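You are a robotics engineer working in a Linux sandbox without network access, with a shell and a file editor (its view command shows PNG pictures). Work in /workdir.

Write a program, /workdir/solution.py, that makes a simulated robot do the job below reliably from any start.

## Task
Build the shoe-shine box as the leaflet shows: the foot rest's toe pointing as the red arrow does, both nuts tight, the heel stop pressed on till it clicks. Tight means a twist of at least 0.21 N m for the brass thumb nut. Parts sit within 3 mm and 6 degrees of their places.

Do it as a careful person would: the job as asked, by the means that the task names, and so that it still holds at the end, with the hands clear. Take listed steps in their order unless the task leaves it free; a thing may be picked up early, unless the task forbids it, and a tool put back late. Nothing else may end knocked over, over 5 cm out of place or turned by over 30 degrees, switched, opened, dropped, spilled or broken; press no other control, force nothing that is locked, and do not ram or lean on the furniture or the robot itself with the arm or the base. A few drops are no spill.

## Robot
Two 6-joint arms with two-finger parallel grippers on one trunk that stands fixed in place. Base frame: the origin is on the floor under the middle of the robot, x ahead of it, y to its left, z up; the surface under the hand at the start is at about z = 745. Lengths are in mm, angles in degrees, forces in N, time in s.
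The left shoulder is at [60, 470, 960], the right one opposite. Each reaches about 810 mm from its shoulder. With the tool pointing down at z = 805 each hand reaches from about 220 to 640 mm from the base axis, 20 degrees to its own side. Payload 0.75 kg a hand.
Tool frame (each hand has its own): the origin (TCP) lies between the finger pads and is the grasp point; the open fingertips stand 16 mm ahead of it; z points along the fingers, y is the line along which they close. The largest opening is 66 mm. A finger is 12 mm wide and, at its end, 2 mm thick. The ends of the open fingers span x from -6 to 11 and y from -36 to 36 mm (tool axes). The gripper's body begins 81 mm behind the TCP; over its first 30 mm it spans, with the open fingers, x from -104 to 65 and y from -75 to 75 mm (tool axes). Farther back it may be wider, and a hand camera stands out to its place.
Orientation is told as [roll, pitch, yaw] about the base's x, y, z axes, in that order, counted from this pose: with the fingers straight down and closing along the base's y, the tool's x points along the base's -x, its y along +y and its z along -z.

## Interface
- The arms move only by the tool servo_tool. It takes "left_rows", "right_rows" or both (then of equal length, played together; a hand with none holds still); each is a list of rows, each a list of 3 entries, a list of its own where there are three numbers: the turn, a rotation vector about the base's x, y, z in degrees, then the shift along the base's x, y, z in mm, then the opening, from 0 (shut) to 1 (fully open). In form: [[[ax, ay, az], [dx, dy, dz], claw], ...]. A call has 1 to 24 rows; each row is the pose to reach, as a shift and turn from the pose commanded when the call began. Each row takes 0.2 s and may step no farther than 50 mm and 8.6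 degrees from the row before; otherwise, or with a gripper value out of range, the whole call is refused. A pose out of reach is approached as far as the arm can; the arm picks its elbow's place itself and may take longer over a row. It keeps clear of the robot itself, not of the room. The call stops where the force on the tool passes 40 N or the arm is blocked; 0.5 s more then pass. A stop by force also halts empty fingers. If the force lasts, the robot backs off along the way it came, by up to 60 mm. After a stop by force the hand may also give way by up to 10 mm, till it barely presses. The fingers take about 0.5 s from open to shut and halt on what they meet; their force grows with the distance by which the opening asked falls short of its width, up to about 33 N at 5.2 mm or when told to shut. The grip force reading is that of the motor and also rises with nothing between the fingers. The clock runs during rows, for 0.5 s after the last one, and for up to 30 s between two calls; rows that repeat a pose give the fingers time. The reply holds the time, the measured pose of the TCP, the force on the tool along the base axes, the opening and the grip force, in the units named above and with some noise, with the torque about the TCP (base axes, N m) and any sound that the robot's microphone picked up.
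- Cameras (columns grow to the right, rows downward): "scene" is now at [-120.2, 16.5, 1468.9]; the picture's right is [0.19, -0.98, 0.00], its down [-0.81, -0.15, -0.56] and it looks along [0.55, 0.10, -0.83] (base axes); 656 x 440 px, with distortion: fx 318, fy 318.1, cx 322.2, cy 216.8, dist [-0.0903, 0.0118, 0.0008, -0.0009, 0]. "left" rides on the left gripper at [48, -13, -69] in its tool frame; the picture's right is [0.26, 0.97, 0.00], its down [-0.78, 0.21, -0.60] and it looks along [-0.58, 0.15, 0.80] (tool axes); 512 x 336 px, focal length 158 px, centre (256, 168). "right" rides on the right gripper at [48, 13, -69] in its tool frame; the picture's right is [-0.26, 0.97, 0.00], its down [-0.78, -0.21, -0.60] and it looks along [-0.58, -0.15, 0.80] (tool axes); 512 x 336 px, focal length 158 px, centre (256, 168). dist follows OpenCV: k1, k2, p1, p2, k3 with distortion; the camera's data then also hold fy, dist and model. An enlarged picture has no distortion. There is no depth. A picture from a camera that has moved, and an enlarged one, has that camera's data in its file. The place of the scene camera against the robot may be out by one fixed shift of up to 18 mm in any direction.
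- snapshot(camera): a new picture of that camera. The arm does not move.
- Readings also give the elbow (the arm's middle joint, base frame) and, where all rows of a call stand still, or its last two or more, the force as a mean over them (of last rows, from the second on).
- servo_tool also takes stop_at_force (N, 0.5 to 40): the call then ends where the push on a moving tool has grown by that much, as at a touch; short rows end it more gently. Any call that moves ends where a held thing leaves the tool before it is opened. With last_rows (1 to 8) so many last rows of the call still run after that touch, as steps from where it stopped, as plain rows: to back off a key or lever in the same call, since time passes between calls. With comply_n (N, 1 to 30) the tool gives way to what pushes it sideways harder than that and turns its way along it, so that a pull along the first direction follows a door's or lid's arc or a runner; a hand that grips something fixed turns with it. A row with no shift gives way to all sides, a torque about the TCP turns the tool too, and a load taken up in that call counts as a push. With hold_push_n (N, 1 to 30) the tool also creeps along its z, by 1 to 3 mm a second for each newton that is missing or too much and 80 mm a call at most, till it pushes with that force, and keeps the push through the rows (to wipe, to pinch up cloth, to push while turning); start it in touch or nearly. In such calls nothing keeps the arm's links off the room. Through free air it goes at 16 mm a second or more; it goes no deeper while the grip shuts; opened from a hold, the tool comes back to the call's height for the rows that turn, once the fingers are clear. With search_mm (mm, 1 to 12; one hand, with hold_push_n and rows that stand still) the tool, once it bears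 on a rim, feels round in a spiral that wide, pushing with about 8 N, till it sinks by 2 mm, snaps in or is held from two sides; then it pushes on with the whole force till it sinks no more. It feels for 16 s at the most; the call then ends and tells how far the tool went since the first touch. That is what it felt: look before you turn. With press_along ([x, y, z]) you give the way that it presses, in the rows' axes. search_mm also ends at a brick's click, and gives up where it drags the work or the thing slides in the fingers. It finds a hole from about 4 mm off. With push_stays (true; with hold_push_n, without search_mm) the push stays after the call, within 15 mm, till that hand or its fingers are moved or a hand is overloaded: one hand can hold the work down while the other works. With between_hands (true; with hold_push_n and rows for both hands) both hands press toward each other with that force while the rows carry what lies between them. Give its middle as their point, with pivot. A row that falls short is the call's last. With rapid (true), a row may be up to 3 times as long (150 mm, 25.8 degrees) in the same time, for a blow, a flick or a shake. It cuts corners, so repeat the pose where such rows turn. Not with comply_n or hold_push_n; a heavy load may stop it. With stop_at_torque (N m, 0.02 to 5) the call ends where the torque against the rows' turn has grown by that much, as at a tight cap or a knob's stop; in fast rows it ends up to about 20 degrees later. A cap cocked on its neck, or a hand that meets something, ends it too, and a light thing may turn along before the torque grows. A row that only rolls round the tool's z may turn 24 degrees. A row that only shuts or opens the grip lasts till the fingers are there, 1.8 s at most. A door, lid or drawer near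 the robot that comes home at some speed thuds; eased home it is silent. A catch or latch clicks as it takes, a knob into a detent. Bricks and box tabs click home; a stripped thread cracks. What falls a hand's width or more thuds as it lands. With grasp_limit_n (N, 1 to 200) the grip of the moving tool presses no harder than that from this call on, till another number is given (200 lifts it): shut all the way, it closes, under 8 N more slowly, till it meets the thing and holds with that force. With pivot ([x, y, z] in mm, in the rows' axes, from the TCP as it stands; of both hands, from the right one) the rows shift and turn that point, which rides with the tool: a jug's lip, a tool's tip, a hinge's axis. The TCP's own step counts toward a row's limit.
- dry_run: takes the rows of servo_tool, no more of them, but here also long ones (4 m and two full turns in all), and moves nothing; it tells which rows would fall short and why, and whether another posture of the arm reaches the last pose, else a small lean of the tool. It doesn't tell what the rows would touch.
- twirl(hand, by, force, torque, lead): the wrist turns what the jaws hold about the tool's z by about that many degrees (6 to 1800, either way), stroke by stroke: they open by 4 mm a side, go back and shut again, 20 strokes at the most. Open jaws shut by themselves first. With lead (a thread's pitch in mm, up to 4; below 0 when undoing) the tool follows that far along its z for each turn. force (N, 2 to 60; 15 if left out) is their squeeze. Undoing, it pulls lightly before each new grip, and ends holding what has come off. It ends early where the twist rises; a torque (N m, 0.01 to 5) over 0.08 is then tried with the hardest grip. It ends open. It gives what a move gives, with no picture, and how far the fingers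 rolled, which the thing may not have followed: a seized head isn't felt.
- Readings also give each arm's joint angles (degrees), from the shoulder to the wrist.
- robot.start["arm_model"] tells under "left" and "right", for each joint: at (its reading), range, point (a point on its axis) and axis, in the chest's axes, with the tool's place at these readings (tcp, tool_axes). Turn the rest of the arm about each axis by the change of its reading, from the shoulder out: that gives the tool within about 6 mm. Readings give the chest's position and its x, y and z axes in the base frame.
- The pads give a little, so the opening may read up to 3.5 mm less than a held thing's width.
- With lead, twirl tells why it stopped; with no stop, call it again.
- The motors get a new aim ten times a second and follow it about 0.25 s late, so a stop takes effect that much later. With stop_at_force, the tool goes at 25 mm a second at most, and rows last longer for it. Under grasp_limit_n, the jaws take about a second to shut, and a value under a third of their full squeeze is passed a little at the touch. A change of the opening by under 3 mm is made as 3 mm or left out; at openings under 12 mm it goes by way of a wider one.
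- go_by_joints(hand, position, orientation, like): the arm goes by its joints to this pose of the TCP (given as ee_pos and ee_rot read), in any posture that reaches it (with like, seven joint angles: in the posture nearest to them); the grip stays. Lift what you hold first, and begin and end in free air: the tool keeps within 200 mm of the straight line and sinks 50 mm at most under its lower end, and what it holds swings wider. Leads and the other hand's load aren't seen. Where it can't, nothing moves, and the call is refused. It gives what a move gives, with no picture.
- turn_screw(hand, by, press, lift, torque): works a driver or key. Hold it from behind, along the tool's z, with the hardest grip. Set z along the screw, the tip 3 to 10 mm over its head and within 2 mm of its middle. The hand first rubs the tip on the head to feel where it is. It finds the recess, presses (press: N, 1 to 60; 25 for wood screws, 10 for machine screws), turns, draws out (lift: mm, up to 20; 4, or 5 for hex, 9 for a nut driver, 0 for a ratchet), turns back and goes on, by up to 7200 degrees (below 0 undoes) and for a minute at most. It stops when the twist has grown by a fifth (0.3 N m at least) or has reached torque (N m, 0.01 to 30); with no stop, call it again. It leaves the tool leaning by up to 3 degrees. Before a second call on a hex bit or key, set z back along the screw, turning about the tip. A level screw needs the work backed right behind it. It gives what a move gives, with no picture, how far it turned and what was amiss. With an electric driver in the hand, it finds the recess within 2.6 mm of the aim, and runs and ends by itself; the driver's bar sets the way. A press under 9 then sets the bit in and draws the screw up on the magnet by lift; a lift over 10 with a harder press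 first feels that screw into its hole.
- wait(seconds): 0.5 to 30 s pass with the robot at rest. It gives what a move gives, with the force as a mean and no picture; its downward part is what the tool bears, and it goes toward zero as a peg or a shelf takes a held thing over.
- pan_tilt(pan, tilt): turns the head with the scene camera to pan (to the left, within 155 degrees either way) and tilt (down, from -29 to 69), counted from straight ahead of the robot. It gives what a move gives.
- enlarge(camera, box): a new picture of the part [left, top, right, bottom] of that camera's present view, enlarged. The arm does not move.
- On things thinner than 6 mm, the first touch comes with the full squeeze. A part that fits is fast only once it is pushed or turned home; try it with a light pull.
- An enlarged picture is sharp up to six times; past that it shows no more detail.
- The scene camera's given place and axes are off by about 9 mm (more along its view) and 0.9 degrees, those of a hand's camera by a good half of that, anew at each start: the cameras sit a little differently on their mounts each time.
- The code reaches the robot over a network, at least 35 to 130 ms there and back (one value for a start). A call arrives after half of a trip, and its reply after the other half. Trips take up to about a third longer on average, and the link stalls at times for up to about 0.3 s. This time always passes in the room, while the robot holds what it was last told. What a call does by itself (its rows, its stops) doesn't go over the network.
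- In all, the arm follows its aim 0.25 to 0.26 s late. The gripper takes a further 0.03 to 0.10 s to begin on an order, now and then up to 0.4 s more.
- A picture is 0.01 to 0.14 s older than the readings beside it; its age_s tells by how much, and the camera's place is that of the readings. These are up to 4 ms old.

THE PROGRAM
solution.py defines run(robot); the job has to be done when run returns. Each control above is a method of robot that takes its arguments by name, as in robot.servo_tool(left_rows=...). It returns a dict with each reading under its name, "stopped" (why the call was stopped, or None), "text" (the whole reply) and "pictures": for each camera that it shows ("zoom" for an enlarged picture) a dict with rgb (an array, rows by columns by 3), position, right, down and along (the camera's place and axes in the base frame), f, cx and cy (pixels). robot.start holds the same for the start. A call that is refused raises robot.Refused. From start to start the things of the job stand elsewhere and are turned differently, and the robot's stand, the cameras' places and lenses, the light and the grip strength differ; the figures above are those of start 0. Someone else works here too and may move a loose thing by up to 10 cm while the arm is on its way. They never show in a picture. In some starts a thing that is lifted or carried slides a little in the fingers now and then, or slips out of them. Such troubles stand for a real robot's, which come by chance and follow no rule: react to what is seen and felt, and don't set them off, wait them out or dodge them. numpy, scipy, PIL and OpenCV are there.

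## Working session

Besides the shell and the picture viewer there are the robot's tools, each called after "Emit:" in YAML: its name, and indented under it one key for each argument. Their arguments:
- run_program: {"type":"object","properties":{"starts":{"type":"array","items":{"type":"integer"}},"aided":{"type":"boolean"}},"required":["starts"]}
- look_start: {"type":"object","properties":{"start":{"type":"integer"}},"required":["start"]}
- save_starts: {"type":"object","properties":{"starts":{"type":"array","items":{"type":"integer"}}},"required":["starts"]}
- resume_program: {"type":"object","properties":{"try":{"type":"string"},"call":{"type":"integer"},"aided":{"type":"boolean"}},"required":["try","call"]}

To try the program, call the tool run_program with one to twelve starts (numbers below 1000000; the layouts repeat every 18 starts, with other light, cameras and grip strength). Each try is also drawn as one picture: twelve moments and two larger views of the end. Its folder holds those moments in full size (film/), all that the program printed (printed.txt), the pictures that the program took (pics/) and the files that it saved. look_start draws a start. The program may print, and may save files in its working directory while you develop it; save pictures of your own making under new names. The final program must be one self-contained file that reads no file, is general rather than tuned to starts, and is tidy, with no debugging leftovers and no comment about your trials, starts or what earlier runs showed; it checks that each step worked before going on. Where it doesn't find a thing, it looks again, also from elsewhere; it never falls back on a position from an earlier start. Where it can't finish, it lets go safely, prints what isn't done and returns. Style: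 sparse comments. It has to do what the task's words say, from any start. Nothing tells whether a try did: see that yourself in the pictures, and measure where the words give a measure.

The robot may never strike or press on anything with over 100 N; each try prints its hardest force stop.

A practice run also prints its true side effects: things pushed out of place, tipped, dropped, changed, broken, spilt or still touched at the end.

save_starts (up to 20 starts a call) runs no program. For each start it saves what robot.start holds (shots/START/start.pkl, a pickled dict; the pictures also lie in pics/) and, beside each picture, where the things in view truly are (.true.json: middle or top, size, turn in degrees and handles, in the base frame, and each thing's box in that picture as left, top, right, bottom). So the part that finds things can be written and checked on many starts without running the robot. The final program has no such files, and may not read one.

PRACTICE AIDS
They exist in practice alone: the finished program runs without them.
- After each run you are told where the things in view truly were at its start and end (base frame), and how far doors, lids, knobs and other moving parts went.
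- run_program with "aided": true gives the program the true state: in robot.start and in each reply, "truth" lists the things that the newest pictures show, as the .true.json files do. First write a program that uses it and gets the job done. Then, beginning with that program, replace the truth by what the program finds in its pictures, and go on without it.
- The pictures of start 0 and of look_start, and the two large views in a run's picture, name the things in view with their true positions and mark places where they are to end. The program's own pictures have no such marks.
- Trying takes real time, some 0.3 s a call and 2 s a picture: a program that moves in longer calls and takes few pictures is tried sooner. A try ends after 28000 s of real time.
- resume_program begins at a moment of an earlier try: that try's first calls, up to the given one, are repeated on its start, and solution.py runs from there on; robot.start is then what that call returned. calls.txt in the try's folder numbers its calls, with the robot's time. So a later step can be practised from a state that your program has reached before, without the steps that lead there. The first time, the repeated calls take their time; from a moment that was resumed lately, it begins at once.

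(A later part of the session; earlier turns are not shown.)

```bash
cd /workdir; cat src/g_sight.py src/i_job.py
```

```text
# ---------------------------------------------------------------- knowing where things are

OFFSET_SPREAD = np.array([0.9, 0.5, 0.7, 2.3, 1.6, 2.2]) * DEG
TOOL_SPREAD = spread(1.5, 0.4)


def around(point, radius, height=0.0):
    return np.asarray(point) + np.array([(a * radius, b * radius, z) for a, b in CORNERS for z in (0, height)])


def outline(thing, margin=0.0):
    return apply(thing.world, box(*zip(thing.model.low - margin, thing.model.high + margin), 0)[0])


def shift_between(A, B, model):
    return norm(apply(A, model.body) - apply(B, model.body), axis=1).max()


class Bench(Rig):
    """The robot with its knowledge of the table."""

    def __init__(self, robot):
        super().__init__(robot)
        self.floor, self.leaflet, self.rack = (Frame(EYE, kind=k) for k in ("floor", "leaflet", "rack"))
        self.things, self.lost, self.shunned, self.table, self.looks = [], [], [], None, Counter()
        self.ready = self.surveyed = False

    def present(self):
        return [t for t in self.things if not set(t.chain()) & set(self.lost)]

    def lose(self, thing):
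        """The next survey looks for the thing, and elsewhere than where it was thought to be."""
        thing.attach(None)
        self.lost.append(thing)
        self.shunned.append(thing.world)

    def obstacles(self, arm):
        return [t for t in self.present() if t is not arm.held] + self.other(arm).solids()

    def travel(self, arm, M, alone=True):
        """Goes to a pose by a free way; when working alone, the other arm makes room if it has to."""
        goal, other = arm.ik(M, True), self.other(arm)
        if goal is None:
            raise Setback("the %s arm doesn't reach" % arm.name)
        path = arm.route(goal, self.obstacles(arm))
        if alone and (path is None or apart((arm, other), (goal, other.q)) < 45):
            self.park(other)
            path = arm.route(goal, self.obstacles(arm))
        self.follow(arm, path)
        if arm.adrift:
            self.reset(arm)
        arm.bias = EYE
        arm.read(self.reply)

    def park(self, arm):
        M = pose((200, 700 * arm.side, 1060), rot_z(59 * DEG * arm.side) @ DOWN)
        if norm(arm.tool.world[:3, 3] - M[:3, 3]) > 60:
            self.travel(arm, M, False)

    def sweep_both(self, x, y, z, yaw):
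        goals = [arm.ik(pose((x, y * arm.side, z), rot_z(yaw * DEG * arm.side) @ DOWN)) for arm in self.arms]
        n = max(len(arm.sweep(arm.q, q)) for arm, q in zip(self.arms, goals))
        starts = [arm.reading for arm in self.arms]
        self.send({arm: arm.aims([*np.linspace(arm.q, q, n + 1)[1:], q]) for arm, q in zip(self.arms, goals)})
        for arm, start in zip(self.arms, starts):
            arm.learn(start)

    @staticmethod
    def overlook(arm, point, distance, pitch, swing=0, roll=0, off=17):
        """A tool pose whose camera sees the point from this far, `pitch` degrees off the plumb."""
        R = rot_z(heading(arm, point) + swing * DEG) @ rot_y(-pitch * DEG) @ DOWN @ rot_z(roll * DEG) @ rot_y(off * DEG)
        return pose(point - R @ (arm.mount[:3, 3] + distance * rot_y(-off * DEG)[:, 2]), R)

    def viewpoints(self, arm, point, distance, lowest):
        """Free poses above `lowest` that show the point, the steepest first."""
        obstacles = self.obstacles(arm)
        for pitch, farther in itertools.product(range(10, 75, 10), (1, 1.25)):
            M = self.overlook(arm, point, distance * farther, pitch)
            q = arm.ik(M)
            if q is not None and M[2, 3] > lowest and q[2] > 22 * DEG and arm.clearance(q, 66, obstacles) > 25:
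                yield M

    def calibrate_mounts(self):
        """Places each hand camera against its own fingers."""
        self.sweep_both(280, 520, 1020, -20)
        cameras, pairs = {arm: Frame(arm.mount, arm.tool) for arm in self.arms}, {arm: [] for arm in self.arms}
        for opening in (26, 46, 66):
            for arm in self.arms:
                arm.opening = opening
            self.send({arm: [arm.aim] * 3 for arm in self.arms})
            for arm in self.arms:
                picture = self.enlarge(arm.name, np.array([[96, 90], [416, 300]]), HAND_SIZE)
                pairs[arm].append((View(picture, cameras[arm]), Frame(EYE, arm.tool, fingers(arm.width, FINGER))))
        for arm, camera in cameras.items():
            fit(pairs[arm], {camera: spread(3.5, 0.6)}, reach=50, rounds=(14,))
            fit(pairs[arm], {camera: spread(2, 0.3)}, reach=14)
            arm.mount = camera.local

    def table_view(self):
        boxes = [box(x, y, (TABLE_Z, 830), 0)[0] for x in ((230, 540), (500, 860)) for y in ((-600, -170), (-200, 250), (220, 680))]
        return self.scene_view(mosaic([self.scene_picture(b) for b in boxes]))

    def first_survey(self):
        self.sweep_both(200, 700, 1060, 59)
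        self.robot.pan_tilt(pan=(0, 8, -8)[self.looks[self.head] % 3], tilt=48)
        self.looks[self.head] += 1
        self.lens = self.robot.snapshot(camera="scene")["pictures"]["scene"]
        axes = Rotation.from_matrix(np.c_[self.lens["right"], self.lens["down"], self.lens["along"]]).as_matrix()
        self.head.local = pose(self.lens["position"], axes)
        view, floor, leaflet, rack = self.table_view(), self.floor, self.leaflet, self.rack
        view.cloth = self.cloth = cloth_hue(view)
        floor.local = next(Survey(view).poses(floor, [], 1), EYE)
        if floor.local is EYE:
            raise Setback("the floor of the box is not in sight")
        fit([(view, floor)], {self.head: spread((9, 9, 14), 0.7), floor: loose(floor, 6, 4)}, [], 25, (8, 5, 4))
        floor.local = by_arrow(floor, [view])
        survey = Survey(view)
        leaflet.local = survey.leaflet()
        fit([(view, leaflet)], {leaflet: loose(leaflet, 12, 1.5)}, [], 30, (6,))
        self.things = [floor, leaflet, rack] + [Frame(flat(x, 0, 6, np.pi / 2), rack, kind=kind) for x, kind in RACK_SLOTS]
        self.lost = locate([rack], self.things, survey)
        known = self.present()
        fit([(view, t) for t in known], {self.head: spread(3, 0.3), **{t: loose(t, 2, 1) for t in known if not t.parent}}, known)
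        parts = [Frame(EYE, kind=kind) for kind, count in KIT.items() for _ in range(count)]
        self.things += parts
        self.table = survey.table
        self.lost = locate(self.lost + parts, self.things, Survey(view, self.table))

    def floor_sightings(self, arm):
        """Views of the floor from unlike postures, each with the joint readings."""
        centre, sightings = apply(self.floor.world, (0, 0, 21)), []
        for swing, roll, pitch in ((0, 0, 35), (-25, 60, 50), (25, 130, 25), (0, 0, 60), (25, -60, 45), (-25, -130, 30)):
            for more, distance in itertools.product((0, 8, -8, 16, 24), (340, 300, 400)):
                M = self.overlook(arm, centre, distance, pitch + more, swing, roll)
                q = arm.ik(M)
                if q is not None and arm.strain(q) < 2.5 and M[2, 3] > 950 and arm.clearance(q, 66, self.obstacles(arm), None, 60) > 55:
                    self.follow(arm, arm.sweep(arm.q, q))
                    view = self.hand_view(arm, around(centre, 180))
                    view.frame.parent = view.blockers[0].parent = Frame(arm.tool.world)
                    sightings.append((arm, arm.reading, view))
                    break
        self.follow(arm, arm.sweep(arm.q, arm.ik(pose((200, 700 * arm.side, 1060), rot_z(59 * DEG * arm.side) @ DOWN))))
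        arm.cloth = np.median([cloth_hue(view) for _, _, view in sightings], axis=0)
        return sightings

    def calibrate_joints(self):
        """Finds the joint offsets with which both arms see the floor in one place, and moves the survey there."""
        floor, things = self.floor, self.present()
        sightings = [s for arm in self.arms for s in self.floor_sightings(arm)]
        for doubt, reach in ((1, 45), (0.3, 16), (0.1, None)):
            seen = []
            for arm, reading, view in sightings:
                tool, J = view.frame.parent, arm.jacobian(reading) * OFFSET_SPREAD
                tool.local, view.cloth = arm.fk(reading + arm.offsets), arm.cloth
                cov = doubt ** 2 * (J @ J.T + np.diag(spread(6, 0.5) ** 2)) + np.diag(TOOL_SPREAD ** 2)
                if fit([(view, floor)], {tool: cov}, things, reach, (8, 5))[0][0].share() > 0.4:
                    seen.append((arm, reading, tool.local))
            if min(sum(s[0] is arm for s in seen) for arm in self.arms) < 2:
                raise Setback("the hand cameras don't find the floor of the box")

            def misses(x):
                offsets = {arm: x[6 * k:6 * k + 6] * OFFSET_SPREAD for k, arm in enumerate(self.arms)}
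                G = floor.world @ flat(10 * x[12], 10 * x[13], 0, x[14] * DEG) @ inv(floor.world)
                r = [untwist(inv(arm.fk(reading + offsets[arm])) @ G @ M) / spread(0.9, 0.25) for arm, reading, M in seen]
                return np.concatenate([x] + [v / (1 + v @ v / 25) ** 0.25 for v in r]), offsets, G

            _, offsets, G = misses(least_squares(lambda x: misses(x)[0], np.zeros(15)).x)
            for frame in [self.head] + [t for t in self.things if not t.parent]:
                frame.local = G @ frame.local
            self.table = (self.table @ G[:2, :2].T + G[:2, 3]).astype(np.float32)
            for arm in self.arms:
                arm.offsets = offsets[arm]
                arm.read(self.reply)
        floor.local = by_arrow(floor, [view for _, _, view in sightings])

    def prepare(self):
        for arm in self.arms:
            self.reset(arm)
        self.calibrate_mounts()
        self.first_survey()
        self.calibrate_joints()
        before = self.floor.world
        self.resurvey()
        if shift_between(before, self.floor.world, self.floor.model) > 8:
            raise Setback("the floor of the box moved while the arms were calibrated on it")
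        self.ready = True

    def resurvey(self):
        """Checks the things on the table against a new view from above, and looks for those that are gone."""
        for arm in self.arms:
            self.park(arm)
        view = self.table_view()
        for thing in [t for t in self.present() if t.parent is None and t is not self.leaflet]:
            before = thing.local
            if colour_share(view, thing, self.present())[1] > 0.35:
                if judge(thing, self.present(), [view], 8) < 0.4:
                    self.lost.append(thing)
                if shift_between(before, thing.local, thing.model) < 5:
                    thing.local = before
        if self.lost:
            self.lost = locate(self.lost, self.things, Survey(view, self.table), self.shunned)
        self.shunned, self.surveyed = [], True
        self.search()

    def search(self):
        """Looks over the table with the hand cameras until nothing is lost."""
        points = [np.array([x, y, TABLE_Z]) for x in (310, 520, 730) for y in range(-450, 700, 220)]
        while self.lost and points:
            last = (self.rack if self.lost[0].local is EYE else self.lost[0]).world[:3, 3]
            point = points.pop(np.argmin(norm(points - last, axis=1)))
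            arm = self.arms[int(point[1] < 0)]
            M = None if arm.held else next(self.viewpoints(arm, point, 320, 930), None)
            if M is not None:
                self.travel(arm, M)
                self.lost = locate(self.lost, self.things, Survey(self.hand_view(arm, around(point, 160, 80)), self.table))

    def sight(self, arm, views, subjects, free, reach=None):
        """Fits the free frames and the arm's tool to the subjects in the views; returns how well each subject fits."""
        things = self.present()
        subjects = [t for t in things if set(subjects) & set(t.chain())]
        arm.tool.local = arm.fk(arm.q)
        free = {arm.tool: TOOL_SPREAD, **free, **{v.frame.chain()[-1]: spread(1, 0.15) for v in views if v.frame.parent is not arm.tool}}
        edges, _ = fit([(v, t) for v in views for t in subjects], free, things, reach)
        arm.bias = inv(arm.fk(arm.q)) @ arm.tool.local
        return {t: sum(e.support() for e in edges if e.thing is t) / max(sum(e.count for e in edges if e.thing is t), 12) for t in subjects}

    def turn_post(self, post, views):
        """Gives the post the quarter turn in which its grooves are seen."""
        start, trials = post.local, []
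        for turn in QUARTER_TURNS:
            post.local = start @ turn
            edges = [Edges(view, post, self.present(), 4, 3000) for view in views]
            trials.append((sum(e.support(2) - 0.4 * e.count for e in edges), post.local))
        post.local = max(trials, key=lambda t: t[0])[1]

    def refit_post(self, post, view, reach):
        start, trials = post.local, []
        upright = [flat(0, 0, 0, a * DEG) for a in (0, 22, 45, -22)]
        for turn in upright if post.world[2, 2] > 0.7 else (EYE, pose((0, 0, 112), rot_x(np.pi))):
            post.local = start @ turn
            judge(post, self.present(), [view], reach)
            self.turn_post(post, [view])
            trials.append((judge(post, self.present(), [view], reach // 2), post.local))
        post.local = max(trials, key=lambda t: t[0])[1]

    def inspect(self, arm, thing):
        """Refits a resting thing from the hand camera; tells whether it is still about where it was."""
        base, before, kept = thing.parent or thing, thing.world, {t: t.local for t in thing.chain()}
        view = self.hand_view(arm, outline(thing, 14))
        reach = int(min(10 * view.f / norm(view.frame.world[:3, 3] - apply(before, thing.model.centre)), 50))
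        if base.kind == "post":
            self.refit_post(thing, view, reach)
        else:
            judge(base, self.present(), [view], reach)
        free = {base: loose(base, 3, 3, *leeway(base))}
        if thing is not base:
            free[thing] = spread((6, 0.4, 0.1), (1.5, 0.1, 0.4)) if base is self.rack else spread(1.5, 2)
        share = self.sight(arm, [view], [base], free, 10)[thing]
        least = 0.2 if thing.kind in WALLS else max(0.5 - 0.05 * self.looks[thing], 0.35)
        self.looks[thing] += 1
        if share > least and colour_share(view, thing, self.present())[0] > 0.45:
            return shift_between(before, thing.world, thing.model) < 9 and (norm(arm.bias[:3, 3]) < 5 or self.looks[thing] > 2)
        for frame, local in kept.items():
            frame.local = local
        arm.bias = EYE
        arm.read(self.reply)
        if thing is base:
            view = self.hand_view(arm, around(before[:3, 3], 130 + thing.model.radius, 60))
            if not locate([thing], self.present(), Survey(view, self.table)):
                return False
        if thing is base or self.looks[thing] > 2:
            self.lose(thing)
        raise Setback("the %s is not where it was" % thing.kind)


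# ---------------------------------------------------------------- the job

SITES = {side: flat(302, 110 * side, TABLE_Z, np.pi / 2) for side in SIGNS}


class Job(Shop):

    def __init__(self, robot):
        super().__init__(robot)
        self.steps, self.site, self.site_pose, self.setbacks = leaflet_steps(), None, EYE, 0

    def undone(self):
        return [step.kind for group in self.steps for step in group if not step.done]

    def open_steps(self, kind=None):
        """What is left of the leaflet's first unfinished step, or of the step for this kind."""
        groups = ([step for step in group if not step.done and kind in (None, step.kind)] for group in self.steps)
        return next((group for group in groups if group), [])

    def staging(self, thing, moves, keep_off=()):
        steps = self.open_steps(thing.kind)
        site = SITES[steps[0].side] @ HALF_TURNS[int(yaw_of(self.floor.world) < 0)]
        floor = self.floor.world if self.site == steps[0].side else site
        keep_off = list(keep_off) + [M for side, M in SITES.items() if side < (self.site or 2)]
        return staged_move(self.arms, moves, thing, floor, steps, self.present(), self.table, keep_off)

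    def shift(self, thing, move):
        """Makes a planned move: to a place in the box or to a spot on the table."""
        if move.arm.held or self.approach(move.arm, thing, move.grasp):
            if not move.arm.held:
                self.pick(move.arm, thing, move.grasp)
            if isinstance(move.target, tuple):
                self.insert(move.arm, *move.target)
            else:
                self.put(move.arm, move.target)

    def bring_floor(self, worker):
        """Carries the box to where the worker reaches it well, after clearing its way."""
        if stretch(worker, self.floor.world) > 550:
            legs, in_way = floor_move(self.arms, worker, self.floor, self.present()) or ([], [])
            if not legs and self.setbacks < 2:
                raise Setback("the box can't be brought within reach")
            for thing in in_way:
                move = self.staging(thing, picks(self.arms, thing, self.present()), [M for poses, _ in legs for M in poses[::2]])
                if move:
                    return self.shift(thing, move)
            if not self.surveyed:
                return self.resurvey()
            for poses, holds in legs:
                self.carry(poses, holds)
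            if in_way:
                self.resurvey()
        self.site, self.site_pose = worker.side, self.floor.world

    def place_one(self, steps):
        """Fits the handiest part, or first brings it to a better place."""
        things, floor, fitted = self.present(), self.floor.world, [step.part for group in self.steps for step in group]
        parts = [t for t in things if t.kind == steps[0].kind and t not in fitted]
        if not parts:
            raise Setback("no %s is to be found" % steps[0].kind)
        parts = [t for t in parts if t.parent is self.floor] or parts
        options = {t: picks(self.arms, t, things) for t in parts}
        direct = [(m, t) for t in parts for m in [direct_move(options[t], t, floor, steps, things)] if m]
        move, thing = min(direct, key=lambda o: o[0].cost, default=(None, None))
        if steps[0].kind not in WALLS and (move is None or move.cost > 1.5):
            for t in [thing] if move else sorted(parts, key=lambda t: options[t][0].cost if options[t] else np.inf):
                staged = self.staging(t, options[t])
                if staged and (move is None or staged.cost + 0.3 < move.cost):
                    return self.shift(t, staged)
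        if move:
            return self.shift(thing, move)
        for thing in parts:
            stroke = rake_move(self.arms, thing, things)
            if stroke:
                return self.rake(thing, stroke)
        if self.setbacks % 2:
            self.lose(parts[0])
        raise Setback("no %s can be taken" % steps[0].kind)

    def as_held(self, arm):
        return [Move(0, arm, arm.grasp._replace(pose=inv(arm.held.local), cost=0), None)]

    def go_on_with(self, arm):
        """Plans anew for a part that is still in the hand."""
        thing, steps, move = arm.held, self.open_steps(), None
        if thing.kind == steps[0].kind and self.site == steps[0].side:
            move = direct_move(self.as_held(arm), thing, self.floor.world, steps, self.present() if thing.kind not in WALLS else [])
        arm.tries += 1
        if move and arm.tries < 3:
            self.shift(thing, move)
        else:
            self.set_aside(arm)

    def set_aside(self, arm):
        """Sets the held part on a free spot, or back where it was taken."""
        thing, (parent, local) = arm.held, arm.origin
        move = thing.kind not in WALLS and self.staging(thing, self.as_held(arm))
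        if move:
            self.put(arm, move.target)
        elif parent is not self.floor:
            self.put(arm, Frame(local, parent).world)
            thing.parent, thing.local = parent, local
        else:
            raise Setback("there is no place for the %s" % thing.kind)

    def advance(self):
        if not self.ready:
            return self.prepare()
        steps = self.open_steps()
        if shift_between(self.site_pose, self.floor.world, self.floor.model) > 25:
            self.site = None
        for arm in self.arms:
            if arm.held:
                return self.go_on_with(arm)
        if self.site != steps[0].side:
            return self.bring_floor(self.arms[steps[0].side < 0])
        for step in steps:
            if step.part:
                return self.tighten(step) if step.kind == "nut" else self.press_heel(step)
        self.place_one(steps)

    def build(self):
        trouble = False
        for _ in range(160):
            left = len(self.undone())
            if not left or self.setbacks > 8:
                break
            try:
                if trouble and self.ready:
                    self.recover()
                else:
                    self.advance()
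                trouble = False
            except Exception as setback:
                print("Setback:", setback)
                self.setbacks, trouble = self.setbacks + 1, True
            if len(self.undone()) < left:
                self.setbacks = 0

    def finish(self):
        for arm in self.arms:
            with suppress(Setback):
                if arm.held:
                    self.set_aside(arm)
                self.park(arm)
        left = Counter(self.undone())
        print("Not done: " + ", ".join("%s (%d)" % item for item in left.items()) if left else "The box is built.")


def run(robot):
    job = Job(robot)
    job.build()
    job.finish()
```

```bash
cd /workdir; cat src/h_work.py
```

```text
# ---------------------------------------------------------------- handling

STROKE, TIGHT = 140 * DEG, 0.28
IN_HAND = spread((1.5, 0.5, 1.5), (1, 2, 1))


def about(thing, point, sigmas):
    """Covariance, in a held thing's axes, of a doubt that is given in the tool's axes at a point of the tool."""
    M = inv(thing.local)
    R, c = M[:3, :3], apply(M, point)
    J = np.block([[R, np.cross(np.eye(3), c) @ R], [np.zeros((3, 3)), R]])
    return J @ np.diag(sigmas ** 2) @ J.T


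def askew(end, a, b):
    """The pose that moves the points `end` and `-end` by a and b."""
    return pose((a + b) / 2, rotmat(np.cross(end, a - b) / (2 * end @ end + 1e-9)))


def all_rolls(q):
    return [np.r_[q[:5], k * np.pi / 3] for k in range(6)]


class Shop(Bench):

    def look_pose(self, arm, G, thing=None):
        """A pose over a grasp from which the camera sees past the fingers, and all of a small thing."""
        obstacles, aim, points = self.obstacles(arm), apply(G, PAD), apply(G, PAD)[None]
        if thing and thing.model.radius < 65:
            aim, points = apply(thing.world, thing.model.centre), outline(thing)
        farther = 30 * (self.looks[thing] // 2 % 3)
        for back, more in sorted(itertools.product((0, 30, 65), (0, 20, 45, 80)), key=sum):
            for ease in (0, 0.25, 0.5):
                R = rotmat(ease * unit(np.cross(G[:3, 2], -UP)) * acos(-G[2, 2])) @ G[:3, :3]
                M = pose(aim - R @ (24, 0, 62 + back + farther) + more * UP, R)
                q = arm.ik(M, True)
                if q is not None:
                    p = apply(inv(arm.fk(q) @ arm.mount), points)
                    if (HAND_FOCUS * abs(p[:, :2]) < p[:, 2:] * HAND_SIZE / 2).all() and arm.clearance(q, arm.opening, obstacles, None, 13) > 12:
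                        return M
        return raised(G, 110)

    def approach(self, arm, thing, grasp):
        """Brings the open fingers over the thing; False if a close look shows that it lies otherwise."""
        arm.opening, self.surveyed = grasp.opening, False
        self.travel(arm, self.look_pose(arm, thing.world @ grasp.pose, thing))
        return self.inspect(arm, thing)

    def reach_down(self, arm, G):
        above = [arm.ik(backed(G, d) @ inv(arm.bias), True) for d in (45, 30, 16)]
        way = above[0] is not None and (arm.route(above[0], self.obstacles(arm)) or arm.sweep(arm.q, above[0], 20))
        self.follow(arm, way and way + above[1:])
        self.settle(arm, backed(G, 16), within=2.5)
        self.straight(arm, G, 6)
        self.settle(arm, G, within=2)

    def back_off(self, *arms):
        paths = {arm: [arm.q] for arm in arms}
        for arm, distance in itertools.product(arms, (1, 8, 18, 30, 45)):
            q = arm.ik(backed(arm.fk(arm.q), distance), True)
            paths[arm].append(paths[arm][-1] if q is None else q)
        self.send({arm: arm.aims(path[1:]) for arm, path in paths.items()})

    def pick(self, arm, thing, grasp):
        self.reach_down(arm, thing.world @ grasp.pose)
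        self.grip(arm, 0)
        if not grasp.width - 5 - 5 * (not grasp.fine) * (grasp.width > 28) < arm.width < grasp.width + 4:
            self.grip(arm, grasp.opening)
            self.back_off(arm)
            raise Setback("the fingers missed the %s" % thing.kind)
        self.relax(arm)
        self.hold(arm, thing, grasp)
        self.lift(arm)
        self.check_hold(arm)

    def lift(self, arm):
        """Draws the held thing straight up until it is free."""
        height = max(free_height(arm.held, self.present()) + 10, 20)
        if height > 45:
            self.shake(arm, [raised(arm.tool.world, h) for h in np.r_[1:height:3, [height] * 5]], 0.5)
        else:
            self.follow(arm, [arm.ik(raised(arm.fk(arm.q), h), True) for h in np.r_[1, 4:height:6, height]], False)

    def hold(self, arm, thing, grasp):
        """The fingers square and centre what they take."""
        arm.held, arm.held_width, arm.grasp, arm.origin, arm.tries = thing, arm.width, grasp, (thing.parent, thing.local), 0
        thing.attach(arm.tool)
        self.looks[thing] = 0
        if grasp.fine:
            miss = untwist(pose(-PAD) @ thing.local @ grasp.pose @ pose(PAD)) * [1, 0, 1, 0, 1, 0]
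            thing.local = pose(PAD) @ twist(miss) @ pose(-PAD) @ inv(grasp.pose)

    def check_hold(self, arm):
        thing = arm.held
        if not arm.gripping:
            raise Setback("the %s slipped out" % thing.kind)
        view, before = self.hand_view(arm, outline(thing, 8)), thing.local
        for scale, reach in ((1, 12), (3, 36), (6, 60)):
            doubt = IN_HAND * [scale, 1, scale, 1, scale, 1] if arm.grasp.fine else IN_HAND * scale
            edges, _ = fit([(view, thing)], {thing: about(thing, PAD, doubt)}, self.present(), reach)
            if edges[0].share() > 0.5:
                return
            thing.local = before

    def let_go(self, arm, parent=None):
        self.relax(arm)
        arm.held.attach(parent)
        arm.held = arm.target = None
        self.grip(arm, arm.held_width + arm.grasp.opening - arm.grasp.width)
        self.back_off(arm)

    def put(self, arm, M):
        """Sets the held thing down at this pose."""
        thing = arm.held
        self.travel(arm, raised(M, 20 if thing.kind in WALLS else 14) @ inv(thing.local))
        self.check_hold(arm)
        self.straight(arm, raised(M, 5) @ inv(thing.local), 6)
        self.straight(arm, raised(M, -5) @ inv(thing.local), 2.5, False)
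        self.let_go(arm)
        thing.local = rest_on(thing.kind, levelled(thing.world[:3, :3]), *apply(thing.world, thing.model.centre)[:2])

    def rake(self, thing, stroke):
        arm = stroke.arm
        if self.approach(arm, thing, stroke.grasp):
            self.reach_down(arm, thing.world @ stroke.grasp.pose)
            self.straight(arm, thing.world @ stroke.target, 6, False)
            self.back_off(arm)
            self.lost.append(thing)
            self.resurvey()

    def trace_slip(self, arm):
        """A part that slipped out is in its place if it was over it, where it lay if it was barely lifted, and else lost."""
        thing, target, (parent, local) = arm.held, arm.target, arm.origin
        self.let_go(arm)
        if target:
            step, M = target
            thing.parent, thing.local = self.floor, raised(M, step.proud)
            self.verify(arm, thing, step, thing.local)
        elif norm(thing.world[:3, 3] - Frame(local, parent).world[:3, 3]) < 60:
            thing.parent, thing.local = parent, local
        else:
            self.lost.append(thing)

    def recover(self):
        """Frees the hands after a setback and finds out anew where things are."""
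        for arm in self.arms:
            if arm.held:
                self.grip(arm, 0)
                if not arm.gripping:
                    self.trace_slip(arm)
                elif free_height(arm.held, self.present()) > 4:
                    self.lift(arm)
            arm.target = None
        self.resurvey()

    def stand_by(self, arm, *busy):
        """Sets the idle hand where its camera sees the box from the side, clear of the other arm's `busy` postures."""
        centre, things = apply(self.floor.world, (0, 0, 110)), self.present() + [s for q in busy for s in self.other(arm).solids(q)]
        for distance, pitch, swing in ((470, 62, -14), (420, 58, -14), (360, 52, -14), (300, 45, -25), (300, 45, -50), (280, 40, 0)):
            M = self.overlook(arm, centre, distance, pitch, swing * arm.side, 0, 2)
            q = arm.ik(M)
            if q is not None and arm.strain(q) < 4 and arm.clearance(q, 66, things, None, 56) > 55:
                if abs(q - arm.q).max() > 4 * DEG:
                    self.travel(arm, M)
                    self.relax(arm)
                return
        self.park(arm)

    def work_views(self, arm, thing, M):
        """Pictures from all three cameras of where a part meets its mates."""
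        model, things = thing.model, self.present()
        zone = np.vstack([apply(M, box(*zip(model.low - 22, np.minimum(model.high, (999, 999, 40)) + 12), 0)[0]), around(M[:3, 3], 60, -30)])
        views = [self.hand_view(arm, np.vstack([zone, outline(thing, 5)])), self.hand_view(self.other(arm), zone),
                 self.scene_view(self.scene_picture(zone), Frame(self.head.world))]
        still = [t for t in family(self.floor, things) if t is not thing]
        for view, frame in ((views[1], self.other(arm).tool), (views[2], views[2].frame)):
            fit([(view, t) for t in still], {frame: spread(2, 0.25)}, things, 24, (5,))
        return views

    def align(self, arm, goal):
        """Looks at the held part and the box together; returns how high the part's higher end is above its goal."""
        thing, floor = arm.held, self.floor
        views = self.work_views(arm, thing, floor.world @ goal)
        for again in (False, True):
            if again:
                self.check_hold(arm)
            shares = self.sight(arm, views, [thing, floor], {thing: about(thing, PAD, IN_HAND), floor: loose(floor, 2, 0.7, 0.05, 0.02)}, 16)
            if shares[thing] > 0.3 and arm.gripping:
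                break
        if max(shares[t] for t in shares if t is not thing) < 0.3:
            raise Setback("the box is not where it was")
        return self.height(thing, goal)

    def misses(self, thing, goal, points):
        return apply(inv(self.floor.world @ goal) @ thing.world, points) - points

    def height(self, thing, goal):
        return self.misses(thing, goal, thing.model.body * [1, 1, 0])[:, 2].max()

    def holding_at(self, arm, M):
        """The tool pose that holds the part at a pose in the floor's frame."""
        return self.floor.world @ M @ inv(arm.held.local)

    def thread_in(self, arm, M, gate):
        """Lowers the held part past a gate, one end after the other, trying round the place where it is seen."""
        goal, trim, pushes = raised(M, gate.height), np.zeros(3), 0
        for attempt in range(14):
            ends = self.misses(arm.held, goal, np.array([gate.end, -gate.end]))
            if ends[:, 2].max() < -2.2:
                return
            k = ends[:, 2].argmin()
            low, high, end = ends[k], ends[1 - k], gate.end * (1 - 2 * k)
            along, lead = unit(end), min(0.11 * norm(end), 8) * (gate.give > 0)
            if attempt:
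                trim = np.clip(trim - 0.4 * (high - aimed) * [1, 1, 0] - 0.4 * trim, -2.5, 2.5)
            aimed = trim + rot_z(2.4 * attempt)[:, 0] * min(0.5 * attempt ** 0.5, 1.6)
            sideways, push = aimed - along * (aimed @ along), along * gate.give * min(1 + 0.4 * pushes, 2.2)
            if low[2] < -1.8:
                pushes += 1
                keys = [(5, push - 4.5 * UP, push + sideways + 4 * UP), (14, push - 6 * UP, push + sideways - 6 * UP)]
            elif lead:
                back = sideways - along * gate.give
                keys = [(4, back + 4 * UP, back + (4 + lead) * UP), (11, back - 4 * UP, back + (lead - 4) * UP),
                        (3, push - 4.5 * UP, push + sideways + 2 * UP), (10, push - 6 * UP, push + sideways - 6 * UP)]
            else:
                keys = [(4, aimed + 4 * UP, aimed + 4 * UP), (15, aimed - 6 * UP, aimed - 6 * UP)]
            way = [np.array([low, high])]
            for rows, *key in keys + [(5, *keys[-1][1:])]:
                way += list(np.linspace(way[-1], key, rows + 1)[1:])
            self.shake(arm, [self.holding_at(arm, goal @ askew(end, *pair)) for pair in way[1:]], 1 + 0.06 * attempt)
            self.align(arm, goal)
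        if self.height(arm.held, goal) > -2:
            raise Setback("the %s doesn't go in" % arm.held.kind)

    def seat(self, arm, M):
        self.straight(arm, self.holding_at(arm, raised(M, -3)), 4, False)
        height = self.align(arm, M)
        for deeper in (3, 5, 6):
            if height < 1.8:
                break
            heights = np.r_[np.linspace(max(height - 4, -3), -deeper, 10), [-deeper] * 6]
            self.shake(arm, [self.holding_at(arm, raised(M, h)) for h in heights])
            before, height = height, self.align(arm, M)
            if height > before - 0.3:
                break

    def insert(self, arm, step, M):
        thing, floor, top = arm.held, self.floor, step.gates[0].height
        hover = self.holding_at(arm, step.aside @ raised(M, top + HOVER))
        q = arm.ik(hover, True)
        if q is None:
            raise Setback("the %s arm doesn't reach" % arm.name)
        if thing.kind == "nut":
            M = M @ flat(0, 0, 0, STROKE + q[5])
            hover = self.holding_at(arm, raised(M, top + HOVER))
        self.stand_by(self.other(arm), *(all_rolls(q) if thing.kind == "nut" else [q]))
        self.travel(arm, hover)
        self.check_hold(arm)
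        arm.target = step, M
        self.align(arm, raised(M, top))
        if step.aside[0, 3]:
            self.straight(arm, self.holding_at(arm, raised(M, top + 7)), 3)
        self.clicked = False
        for gate in step.gates:
            if self.height(thing, M) > gate.height + 16:
                self.straight(arm, self.holding_at(arm, raised(M, gate.height + 6)), 4, False)
                self.align(arm, raised(M, gate.height))
            self.thread_in(arm, M, gate)
        if thing.kind == "nut":
            turns = [M @ flat(0, 0, 3.5, -a) for a in np.linspace(0, 2 * STROKE, 39)]
            self.follow(arm, [arm.ik(self.holding_at(arm, turn) @ inv(arm.bias), True) for turn in turns], False)
        elif not step.proud:
            self.seat(arm, M)
        self.let_go(arm, floor)
        self.verify(arm, thing, step, raised(M, step.proud))

    def centre_on(self, arm, step, above=0.0):
        """Looks at a nut on its rod and sets the open fingers round it; returns how high it stands."""
        nut, floor, M = step.part, self.floor, step.poses[0]
        nut.local = raised(M, nut.local[2, 3] - M[2, 3])
        views = self.work_views(arm, nut, floor.world @ M)
        shares = self.sight(arm, views, [floor], {nut: spread((0.2, 0.2, 2), 0.3), floor: loose(floor, 2, 0.7, 0.05, 0.02)}, 16)
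        if max(share for thing, share in shares.items() if thing.kind == "bridge") < 0.35:
            raise Setback("the box is not where it was")
        if shares[nut] < 0.2:
            step.part = None
            raise Setback("the nut is not on its rod")
        self.settle(arm, pose(apply(floor.world @ M, (0, 0, 20.5 + above)), levelled(arm.tool.world[:3, :3])), within=1.2)
        return nut.local[2, 3] - M[2, 3]

    def twist_home(self, arm, goal):
        """Turns on in small steps; tells whether the twist reading got up to the goal."""
        twists = [0, 0]
        while len(twists) < 16 and arm.width > 27 and np.mean(twists[-3:]) < goal:
            self.roll(arm, 5 * DEG, stop_at_torque=0.6)
            twists.append(arm.twist)
        return np.mean(twists[-3:]) >= goal

    def tighten(self, step):
        """Runs a started nut down, stroke by stroke, and twists it tight."""
        point = apply(self.floor.world @ step.poses[0], (0, 0, 47))
        arm = self.arms[int(point[1] < 30)]
        q = arm.ik(pose(point, slanted(arm, point, 0, 0, -STROKE / DEG)), True)
        if q is None:
            raise Setback("the %s arm doesn't reach the nut" % arm.name)
        self.stand_by(self.other(arm), *all_rolls(q))
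        arm.opening = 39
        self.travel(arm, arm.fk(q))
        start = height = self.centre_on(arm, step, 26)
        self.centre_on(arm, step)
        friction, met, goal = [0.05], False, TIGHT
        for stroke in range(1, 19):
            self.grip(arm, 0)
            if arm.width < 26:
                met = True
            elif met and height < 1.8:
                step.done, goal = self.twist_home(arm, goal + np.mean(friction)), max(goal - 0.02, 0.23)
            else:
                self.roll(arm, 2 * STROKE, 12 * DEG, stop_at_torque=0.12)
                met = bool(self.reply["stopped"]) or arm.twist > 0.12 + np.mean(friction) or height < 0.6
            self.relax(arm)
            self.grip(arm, 39)
            if step.done or stroke > 4 and height > start - 0.7 > 5:
                break
            self.roll(arm, -STROKE - arm.q[5])
            friction.append(-arm.twist)
            if met or stroke % 2 == 0:
                height = self.centre_on(arm, step)
        self.back_off(arm)
        if not step.done:
            step.part = step.part if height < 5.5 else None
            raise Setback("a nut doesn't get tight")
        step.part.local = step.poses[0]

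    def reach_to_touch(self, arm, point, slant, opening, alone):
        """Brings the fingertips down on a point of the box; returns the posture."""
        arm.opening = opening
        self.travel(arm, raised(touch(arm, apply(self.floor.world, point), *slant), 35), alone)
        self.watch_floor(arm, point[0] / 70, 2, 0.7, 16)
        G = touch(arm, apply(self.floor.world, point), *slant)
        self.straight(arm, raised(G, 9))
        self.settle(arm, raised(G, 9))
        self.straight(arm, G, 3, False)
        return arm.q

    def press_heel(self, step):
        """One hand holds the foot rest down while the other presses the heel stop until it clicks."""
        heel, points = step.part, np.array([(45, 0, 180), (-77, 0, 199)])
        places = apply(self.floor.world, points)
        holder, presser = arms = self.arms[::1 if places[0, 1] > places[1, 1] else -1]
        hold, press = press_slants(arms, places)
        self.lean(holder, self.reach_to_touch(holder, points[0], hold, 18, True), np.linspace(1, 8, 5))
        try:
            q, force = self.reach_to_touch(presser, points[1], press, 0, False), 0
            while not self.clicked and force < 45 and presser.force[2] < 32:
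                self.lean(presser, q, force + np.arange(1, 4))
                force += 3
            self.lean(presser, q, np.linspace(force, 0, 6))
            self.back_off(presser)
        finally:
            self.relax(holder)
            self.back_off(holder)
        if not self.clicked:
            step.part = None
            self.stand_by(self.arms[0], self.arms[1].q)
            self.verify(self.arms[1], heel, step, raised(heel.local, step.poses[0][2, 3] + step.proud - heel.local[2, 3]))
            raise Setback("the heel stop doesn't click")
        heel.local, step.done = raised(heel.local, -step.proud), True

    def verify(self, arm, thing, step, M):
        """Ticks the step off if the part is seen in its place, or fits the pictures as well there as anywhere."""
        floor = self.floor
        views = self.work_views(arm, thing, floor.world @ M)
        for again in range(1 + (thing.kind == "post")):
            if again:
                self.turn_post(thing, views)
            share = self.sight(arm, views, [floor], {thing: spread(2.5, 2.5), floor: loose(floor, 2, 0.7, 0.05, 0.02)}, 16)[thing]
        found, miss = thing.local, inv(M) @ thing.local
        turn = acos(miss[2, 2]) if thing.kind in ROUND else norm(rotvec(miss[:3, :3]))
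        close = norm(apply(miss, thing.model.centre) - thing.model.centre) < 2.7 and turn < 5.5 * DEG
        supports = []
        for thing.local in (found, M):
            edges, _ = fit([(view, thing) for view in views], {thing: spread(0.15, 0.15)}, self.present())
            supports.append(sum(e.support() for e in edges))
        if share > 0.25 and (close or supports[1] > 0.95 * supports[0] and turn < 45 * DEG):
            step.part, step.done, thing.local = thing, not step.proud, M
        else:
            thing.local = found if share > 0.25 else M

    def carry(self, poses, holds):
        """Both hands lift the floor by its rods and take it through the poses."""
        floor, holds = self.floor, dict(zip(self.arms, holds))
        for arm, hold in holds.items():
            arm.opening = 26
            self.travel(arm, self.look_pose(arm, rod_grasp(arm, floor.world, *hold)), arm is self.arms[0])
            self.watch_floor(arm, hold[0], 2, 0.7, 16)
            self.reach_down(arm, rod_grasp(arm, floor.world, *hold))
        poses = [floor.world] + poses[1:]
        way = [raised(poses[0], h) for h in (1, 5, 10, 15)]
        for A, B in zip(poses, poses[1:]):
            n = int(shift_between(A, B, floor.model) / 14) + 1
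            way += [raised(blend(A, B, (k + 1) / n), 15) for k in range(n)]
        paths = {arm: [arm.ik(rod_grasp(arm, M, *hold) @ inv(arm.bias), True) for M in way] for arm, hold in holds.items()}
        try:
            for arm in self.arms:
                arm.opening = 0
            self.send({arm: [arm.aim] * 3 for arm in self.arms})
            if not all(1.5 < arm.width < 9 and all(q is not None for q in paths[arm]) for arm in self.arms):
                raise Setback("the hands can't carry the box")
            for part in (slice(4), slice(4, None)):
                self.send({arm: arm.aims(path[part]) for arm, path in paths.items()})
        finally:
            k = np.argmin(sum(norm(np.array([arm.q + 9 if q is None else q for q in path]) - arm.q, axis=1) for arm, path in paths.items()))
            floor.local = raised(way[k], TABLE_Z - way[k][2, 3])
            heights = np.linspace(way[k][2, 3] - TABLE_Z, -1, 6)
            self.send({arm: arm.aims([arm.ik(rod_grasp(arm, raised(floor.world, h), *hold) @ inv(arm.bias), True) for h in heights])
                       for arm, hold in holds.items()})
            for arm in self.arms:
                arm.opening = 26
            self.send({arm: [arm.aim_for(arm.q, 0)] * 3 for arm in self.arms})
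            self.back_off(*self.arms)
        for arm, hold in holds.items():
            self.watch_floor(arm, hold[0], 5, 2, 25)

    def watch_floor(self, arm, end, shift, turn, reach):
        floor = self.floor
        view = self.hand_view(arm, around(apply(floor.world, (70 * end, 0, 21)), 105, 110))
        if self.sight(arm, [view], [floor], {floor: loose(floor, shift, turn, 0.05, 0.02)}, reach)[floor] < 0.35:
            raise Setback("the box is not where it was")
```

```bash
cd /workdir; cat x/tail.py; cat x/ed.py; cat L.py; nproc; free -g
```

```text
# ======== DEV TAIL
import os, pickle, time, traceback, sys
np.set_printoptions(precision=2, suppress=True, linewidth=200)
DUMP = True
_U6 = np.array([1, 1, 1, DEG, DEG, DEG])
_S = {'n': 0, 'img': 0, 'depth': 0, 'shop': None, 'quiet': 0, 't': 0}
def log(*a):
    with open('log.txt', 'a') as f: print('%4d' % _S['n'], ' ' * _S['depth'], *a, file=f)
def p6(M): return '[%s]' % ' '.join('%.1f' % v for v in untwist(M) / _U6)
def pf(M): return '(%.1f %.1f %.1f y%.1f t%.1f)' % (*M[:3, 3], yaw_of(M) / DEG, acos(abs(M[2, 2])) / DEG)
class _Robot:
    def __init__(s, r): s.r, s.start, s.Refused = r, r.start, r.Refused
    def __getattr__(s, k):
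        f = getattr(s.r, k)
        def g(*a, **kw):
            _S['n'] += 1
            rep = f(*a, **kw)
            with open('replies.txt', 'a') as o: print(_S['n'], k, {x: y for x, y in kw.items() if 'rows' not in x}, rep.get('text'), file=o)
            if rep.get('stopped'): log('STOPPED', k, rep['stopped'])
            for line in (rep.get('text') or '').split('\n'):
                if any(w in line.lower() for w in ('sound', 'heard', 'click', 'thud')): log('SOUND', line[:150])
            _S['t'] = rep.get('time', _S['t'])
            if rep.get('truth') and rep.get('pictures'): _S['truth'] = rep['truth']
            return rep
        return g
def _draw(v, es):
    o = (255 * (np.clip(v.rgb[:, :, ::-1], 0, 255) / 255) ** .7).astype('u1').copy()
    for e in es:
        if e.view is v and e.count:
            for u, k in zip(e.uv, (e.weight * np.exp(-.5 * (e.offset / 1.3) ** 2)).max(1)):
                cv2.circle(o, tuple(np.round(u * 16).astype(int)), 6, (0, 255, 0) if k > .3 else (0, 0, 255), -1, cv2.LINE_8, 4)
    return o
_fit = fit
def fit(pairs, free, things=(), reach=None, rounds=(6, 4)):
    before = {f: f.local for f in free}
    if DUMP and not _S['quiet'] and len(free) > 1:
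        os.makedirs('dump', exist_ok=True); _P(open('dump/%03d.pkl' % (_S['img'] + 1), 'wb')).dump((pairs, free, list(things), reach))
    es, cov = _fit(pairs, free, things, reach, rounds)
    if not _S['quiet']:
        _S['img'] += 1; os.makedirs('ov', exist_ok=True)
        views = list(dict.fromkeys(v for v, _ in pairs))
        for k, v in enumerate(views): cv2.imwrite('ov/%03d_%d.jpg' % (_S['img'], k), _draw(v, es), [1, 88])
        sh = {}
        for e in es: sh.setdefault(e.thing, []).append(e)
        log('fit#%d' % _S['img'], ' '.join('%s:%.2f/%d' % ((t.kind or 'x')[:4], sum(e.support() for e in x) / max(sum(e.count for e in x), 1), sum(e.count for e in x)) for t, x in list(sh.items()) if sum(e.count for e in x) > 30),
            '|', ' '.join('%s%s' % ((f.kind or 'T')[:4], p6(inv(before[f]) @ f.local)) for f in list(free)[:3]))
    return es, cov
def _hush(f):
    def g(*a, **k):
        _S['quiet'] += 1
        try: return f(*a, **k)
        finally: _S['quiet'] -= 1
    return g
locate = _hush(locate); Bench.refit_post = _hush(Bench.refit_post)
def truth(self, point, *names):
    self.scene_picture(around(point, 60, 30))
    for t in _S.get('truth', []):
        if any(n in t['name'] for n in names): log('TRUE', {k: v for k, v in t.items() if k not in ('box', 'size')})
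def _short(x):
    if isinstance(x, Arm): return x.name[0].upper()
    if isinstance(x, Frame): return '%s%s' % (x.kind, pf(x.world))
    if isinstance(x, Grasp): return 'g' + pf(x.pose)
    if isinstance(x, Step): return x.kind
    if isinstance(x, np.ndarray) and x.shape == (4, 4): return pf(x)
    if isinstance(x, (bool, np.bool_, str, int, type(None))): return str(x)
    if isinstance(x, float): return '%.2f' % x
    return '.'
def _wrap(cls, name):
    f = getattr(cls, name)
    def g(self, *a, **k):
        log(name, *map(_short, a), 't%.0f c%.0f' % (_S['t'], time.process_time())); _S['depth'] += 1
        try:
            r = f(self, *a, **k)
            if isinstance(r, (bool, np.bool_, float)): log('->', _short(r))
            return r
        finally: _S['depth'] -= 1
    setattr(cls, name, g)
for _n in 'calibrate_mounts first_survey calibrate_joints inspect approach pick put insert verify carry bring_floor let_go thread_in seat tighten press_heel recover trace_slip set_aside lose reset search resurvey rake go_on_with park centre_on twist_home reach_to_touch'.split():
    if hasattr(Job, _n): _wrap(Job, _n)
_print = print
def print(*a, **k):
    _print(*a, **k)
    if 'file' not in k: log('PRINT', *a)
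    if a and a[0] == 'Setback:':
        if not isinstance(a[1], Setback): log(traceback.format_exc())
        _S['sb'] = _S.get('sb', 0) + 1
        if _S['sb'] >= globals().get('MOST_SETBACKS', 14): raise KeyboardInterrupt
_straight = Rig.straight
def _straight2(self, arm, M, *a, **k):
    _straight(self, arm, M, *a, **k)
    W = arm.tool.world; P = np.eye(4) if arm.held is None else arm.held.local
    log('  mv', 'miss', (W @ P)[:3, 3] - (M @ P)[:3, 3], rotvec(W[:3, :3] @ M[:3, :3].T) / DEG, 'F', arm.force, 'w', arm.width)
Rig.straight = _straight2
def _after(name):
    f = getattr(Rig, name)
    def g(self, arm, *a, **k):
        f(self, arm, *a, **k); log('  ' + name, arm.name[0], '%.0f' % (a[0] / DEG if name == 'roll' else a[1][-1]), 'twist %.2f' % arm.twist, 'F', arm.force, self.other(arm).force, 'w', arm.width, pf(inv(self.floor.world) @ arm.tool.world @ pose(TIP, DOWN)))
    setattr(Rig, name, g)
_after('roll'); _after('lean')
_send = Rig.send
def _send2(self, aims, **k):
    d = {a.name: dict(n=_S['n'] + 1, aim0=a.aim.copy(), r0=a.reading.copy(), track=np.array(t), slack=a.slack.copy(), play=a.play.copy(), off=a.offsets.copy(), held=a.held and a.held.kind, opening=a.opening, k=k) for a, t in aims.items()}
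    try: _send(self, aims, **k)
    finally:
        for a in aims: d[a.name].update(r1=a.reading.copy(), F=a.force, w=a.width)
        with open('moves.pkl', 'ab') as f: pickle.dump(d, f)
Rig.send = _send2
_align = Shop.align
def _align2(self, arm, goal, *a, **k):
    r = _align(self, arm, goal, *a, **k); log('  off', p6(inv(goal) @ inv(self.floor.world) @ arm.held.world)); return r
Shop.align = _align2
_verify = Job.verify
def _verify2(self, arm, thing, step, M):
    sight = self.sight
    def spy(*a, **k):
        r = sight(*a, **k); C = pose(thing.model.centre); log('  PLACED', thing.kind, p6(inv(M @ C) @ thing.local @ C), '%.2f' % r[thing]); return r
    self.sight = spy
    try: _verify(self, arm, thing, step, M)
    finally: del self.sight
    if step.part is None: log('  NOT ACCEPTED')
Job.verify = _verify2
class _P(pickle.Pickler):
    def persistent_id(s, o):
        if isinstance(o, Model): return ('m', ([k for k, m in {**MODELS, 'BODY': BODY, 'LINK': LINK, 'PLATE': BASE_PLATE.model}.items() if m is o] or [round(2 * o.solids[1][:, 1].min())])[0])
        if isinstance(o, np.ndarray) and o.ndim == 3 and o.size > 1e5: return ('i', cv2.imencode('.jpg', o.round().astype('u1'), [1, 98, cv2.IMWRITE_JPEG_SAMPLING_FACTOR, cv2.IMWRITE_JPEG_SAMPLING_FACTOR_444])[1].tobytes())
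        if o is EYE: return ('c', 'EYE')
        if isinstance(o, _Robot): return ('r', 0)
        if isinstance(o, type) and globals().get(o.__name__) is o and o.__name__ in ('View', 'Frame', 'Arm', 'Job', 'Grasp', 'Step', 'Move', 'Gate'): return ('c', o.__name__)
    def reducer_override(s, o):
        if type(o) in (View, Frame, Arm, Job, Step): return object.__new__, (type(o),), o.__dict__
        if type(o) in (Grasp, Gate, Move): return type(o), tuple(o)
        return NotImplemented
def load_state(path, robot=None):
    u = pickle.Unpickler(open(path, 'rb'))
    class U(pickle.Unpickler):
        def persistent_load(s, i): return cv2.imdecode(np.frombuffer(i[1], 'u1'), 1).astype('f4') if i[0] == 'i' else ({**MODELS, 'BODY': BODY, 'LINK': LINK, 'PLATE': BASE_PLATE.model}.get(i[1]) or blind_fingers(i[1])) if i[0] == 'm' else robot if i[0] == 'r' else globals()[i[1]]
    return U(open(path, 'rb')).load()
def _checkpoint(self, extra=None):
    os.makedirs('ck', exist_ok=True); rep = self.reply; self.reply = {k: v for k, v in rep.items() if k != 'pictures'}
    _P(open('ck/%d.pkl' % _S['n'], 'wb')).dump((self, _S['n'], extra or _S.get('extra'))); self.reply = rep; log('CK')
_advance = Job.advance
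def _advance2(self):
    if self.ready: _checkpoint(self)
    return _advance(self)
Job.advance = _advance2
def run(robot):
    r = _Robot(robot); _S['t'] = 0
    try:
        if RESUME:
            shop, _S['n'], extra = min((load_state('/workdir/' + p, r) for p in RESUME.split(',')), key=lambda s: abs(s[0].reply['time'] - robot.start.get('time', 0)))
            for k, v in dict(clicked=False, ready=True, surveyed=False, shunned=[], site_pose=shop.floor.world, setbacks=0).items(): shop.__dict__.setdefault(k, v)
            for a in shop.arms: a.__dict__.setdefault('adrift', False); a.__dict__.setdefault('target', None)
            for g, g2 in zip(shop.steps, leaflet_steps()):
                for s, s2 in zip(g, g2): s.proud = s2.proud; s.__dict__.setdefault('done', s.part is not None)
            if 'left_ee_pos' in robot.start: shop.take(robot.start)
            _S['shop'] = shop
            if 'experiment' in globals(): return experiment(shop, extra)
        else: shop = _S['shop'] = Job(r)
        shop.build(); shop.finish()
    except (Exception, KeyboardInterrupt) as e:
        log(traceback.format_exc()); print('EXC', repr(e))
    _print('placed', sum(s.done for g in _S['shop'].steps for s in g), 'of 18')
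    log('END t%.0f c%.0f' % (_S['t'], time.process_time()))
def sub(f,a,b,n=1):
    f='/workdir/'+(f if '/' in f else 'src/'+f+'.py');s=open(f).read(); assert a in s,(f,a); open(f,'w').write(s.replace(a,b,n))
def cut(f,a,b,new):
    f='/workdir/'+(f if '/' in f else 'src/'+f+'.py');s=open(f).read();i=s.index(a);j=s.index(b,i+1) if b else len(s);open(f,'w').write(s[:i]+new+s[j:])
import pickle,glob,cv2,numpy as np,os
def load(run):
    d='/workdir/runs/'+run
    L=pickle.load(open(d+'/log.pkl','rb'));fs=[f for f in sorted(glob.glob(d+'/pics/*.png'),key=lambda f:int(os.path.basename(f).split('_')[0])) if '/000_' not in f]
    assert len(fs)==len(L),(len(fs),len(L))
    for l,f in zip(L,fs): l['f']=f
    return L
def mont(ims,c,s=1,out='a'):
    ims=[cv2.imread(i) if isinstance(i,str) else i for i in ims]
    ims=[cv2.resize(i,None,fx=s,fy=s,interpolation=cv2.INTER_AREA if s<1 else cv2.INTER_CUBIC) for i in ims]
    H=max(i.shape[0] for i in ims);W=max(i.shape[1] for i in ims)
    ims=[cv2.copyMakeBorder(i,0,H-i.shape[0],0,W-i.shape[1],0) for i in ims]
    while len(ims)%c: ims.append(ims[0]*0)
    cv2.imwrite('/workdir/v/'+out+'.png',np.vstack([np.hstack(ims[i:i+c]) for i in range(0,len(ims),c)]))
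2
               total        used        free      shared  buff/cache   available
Mem:               3           0           3           0           0           3
Swap:              0           0           0
```

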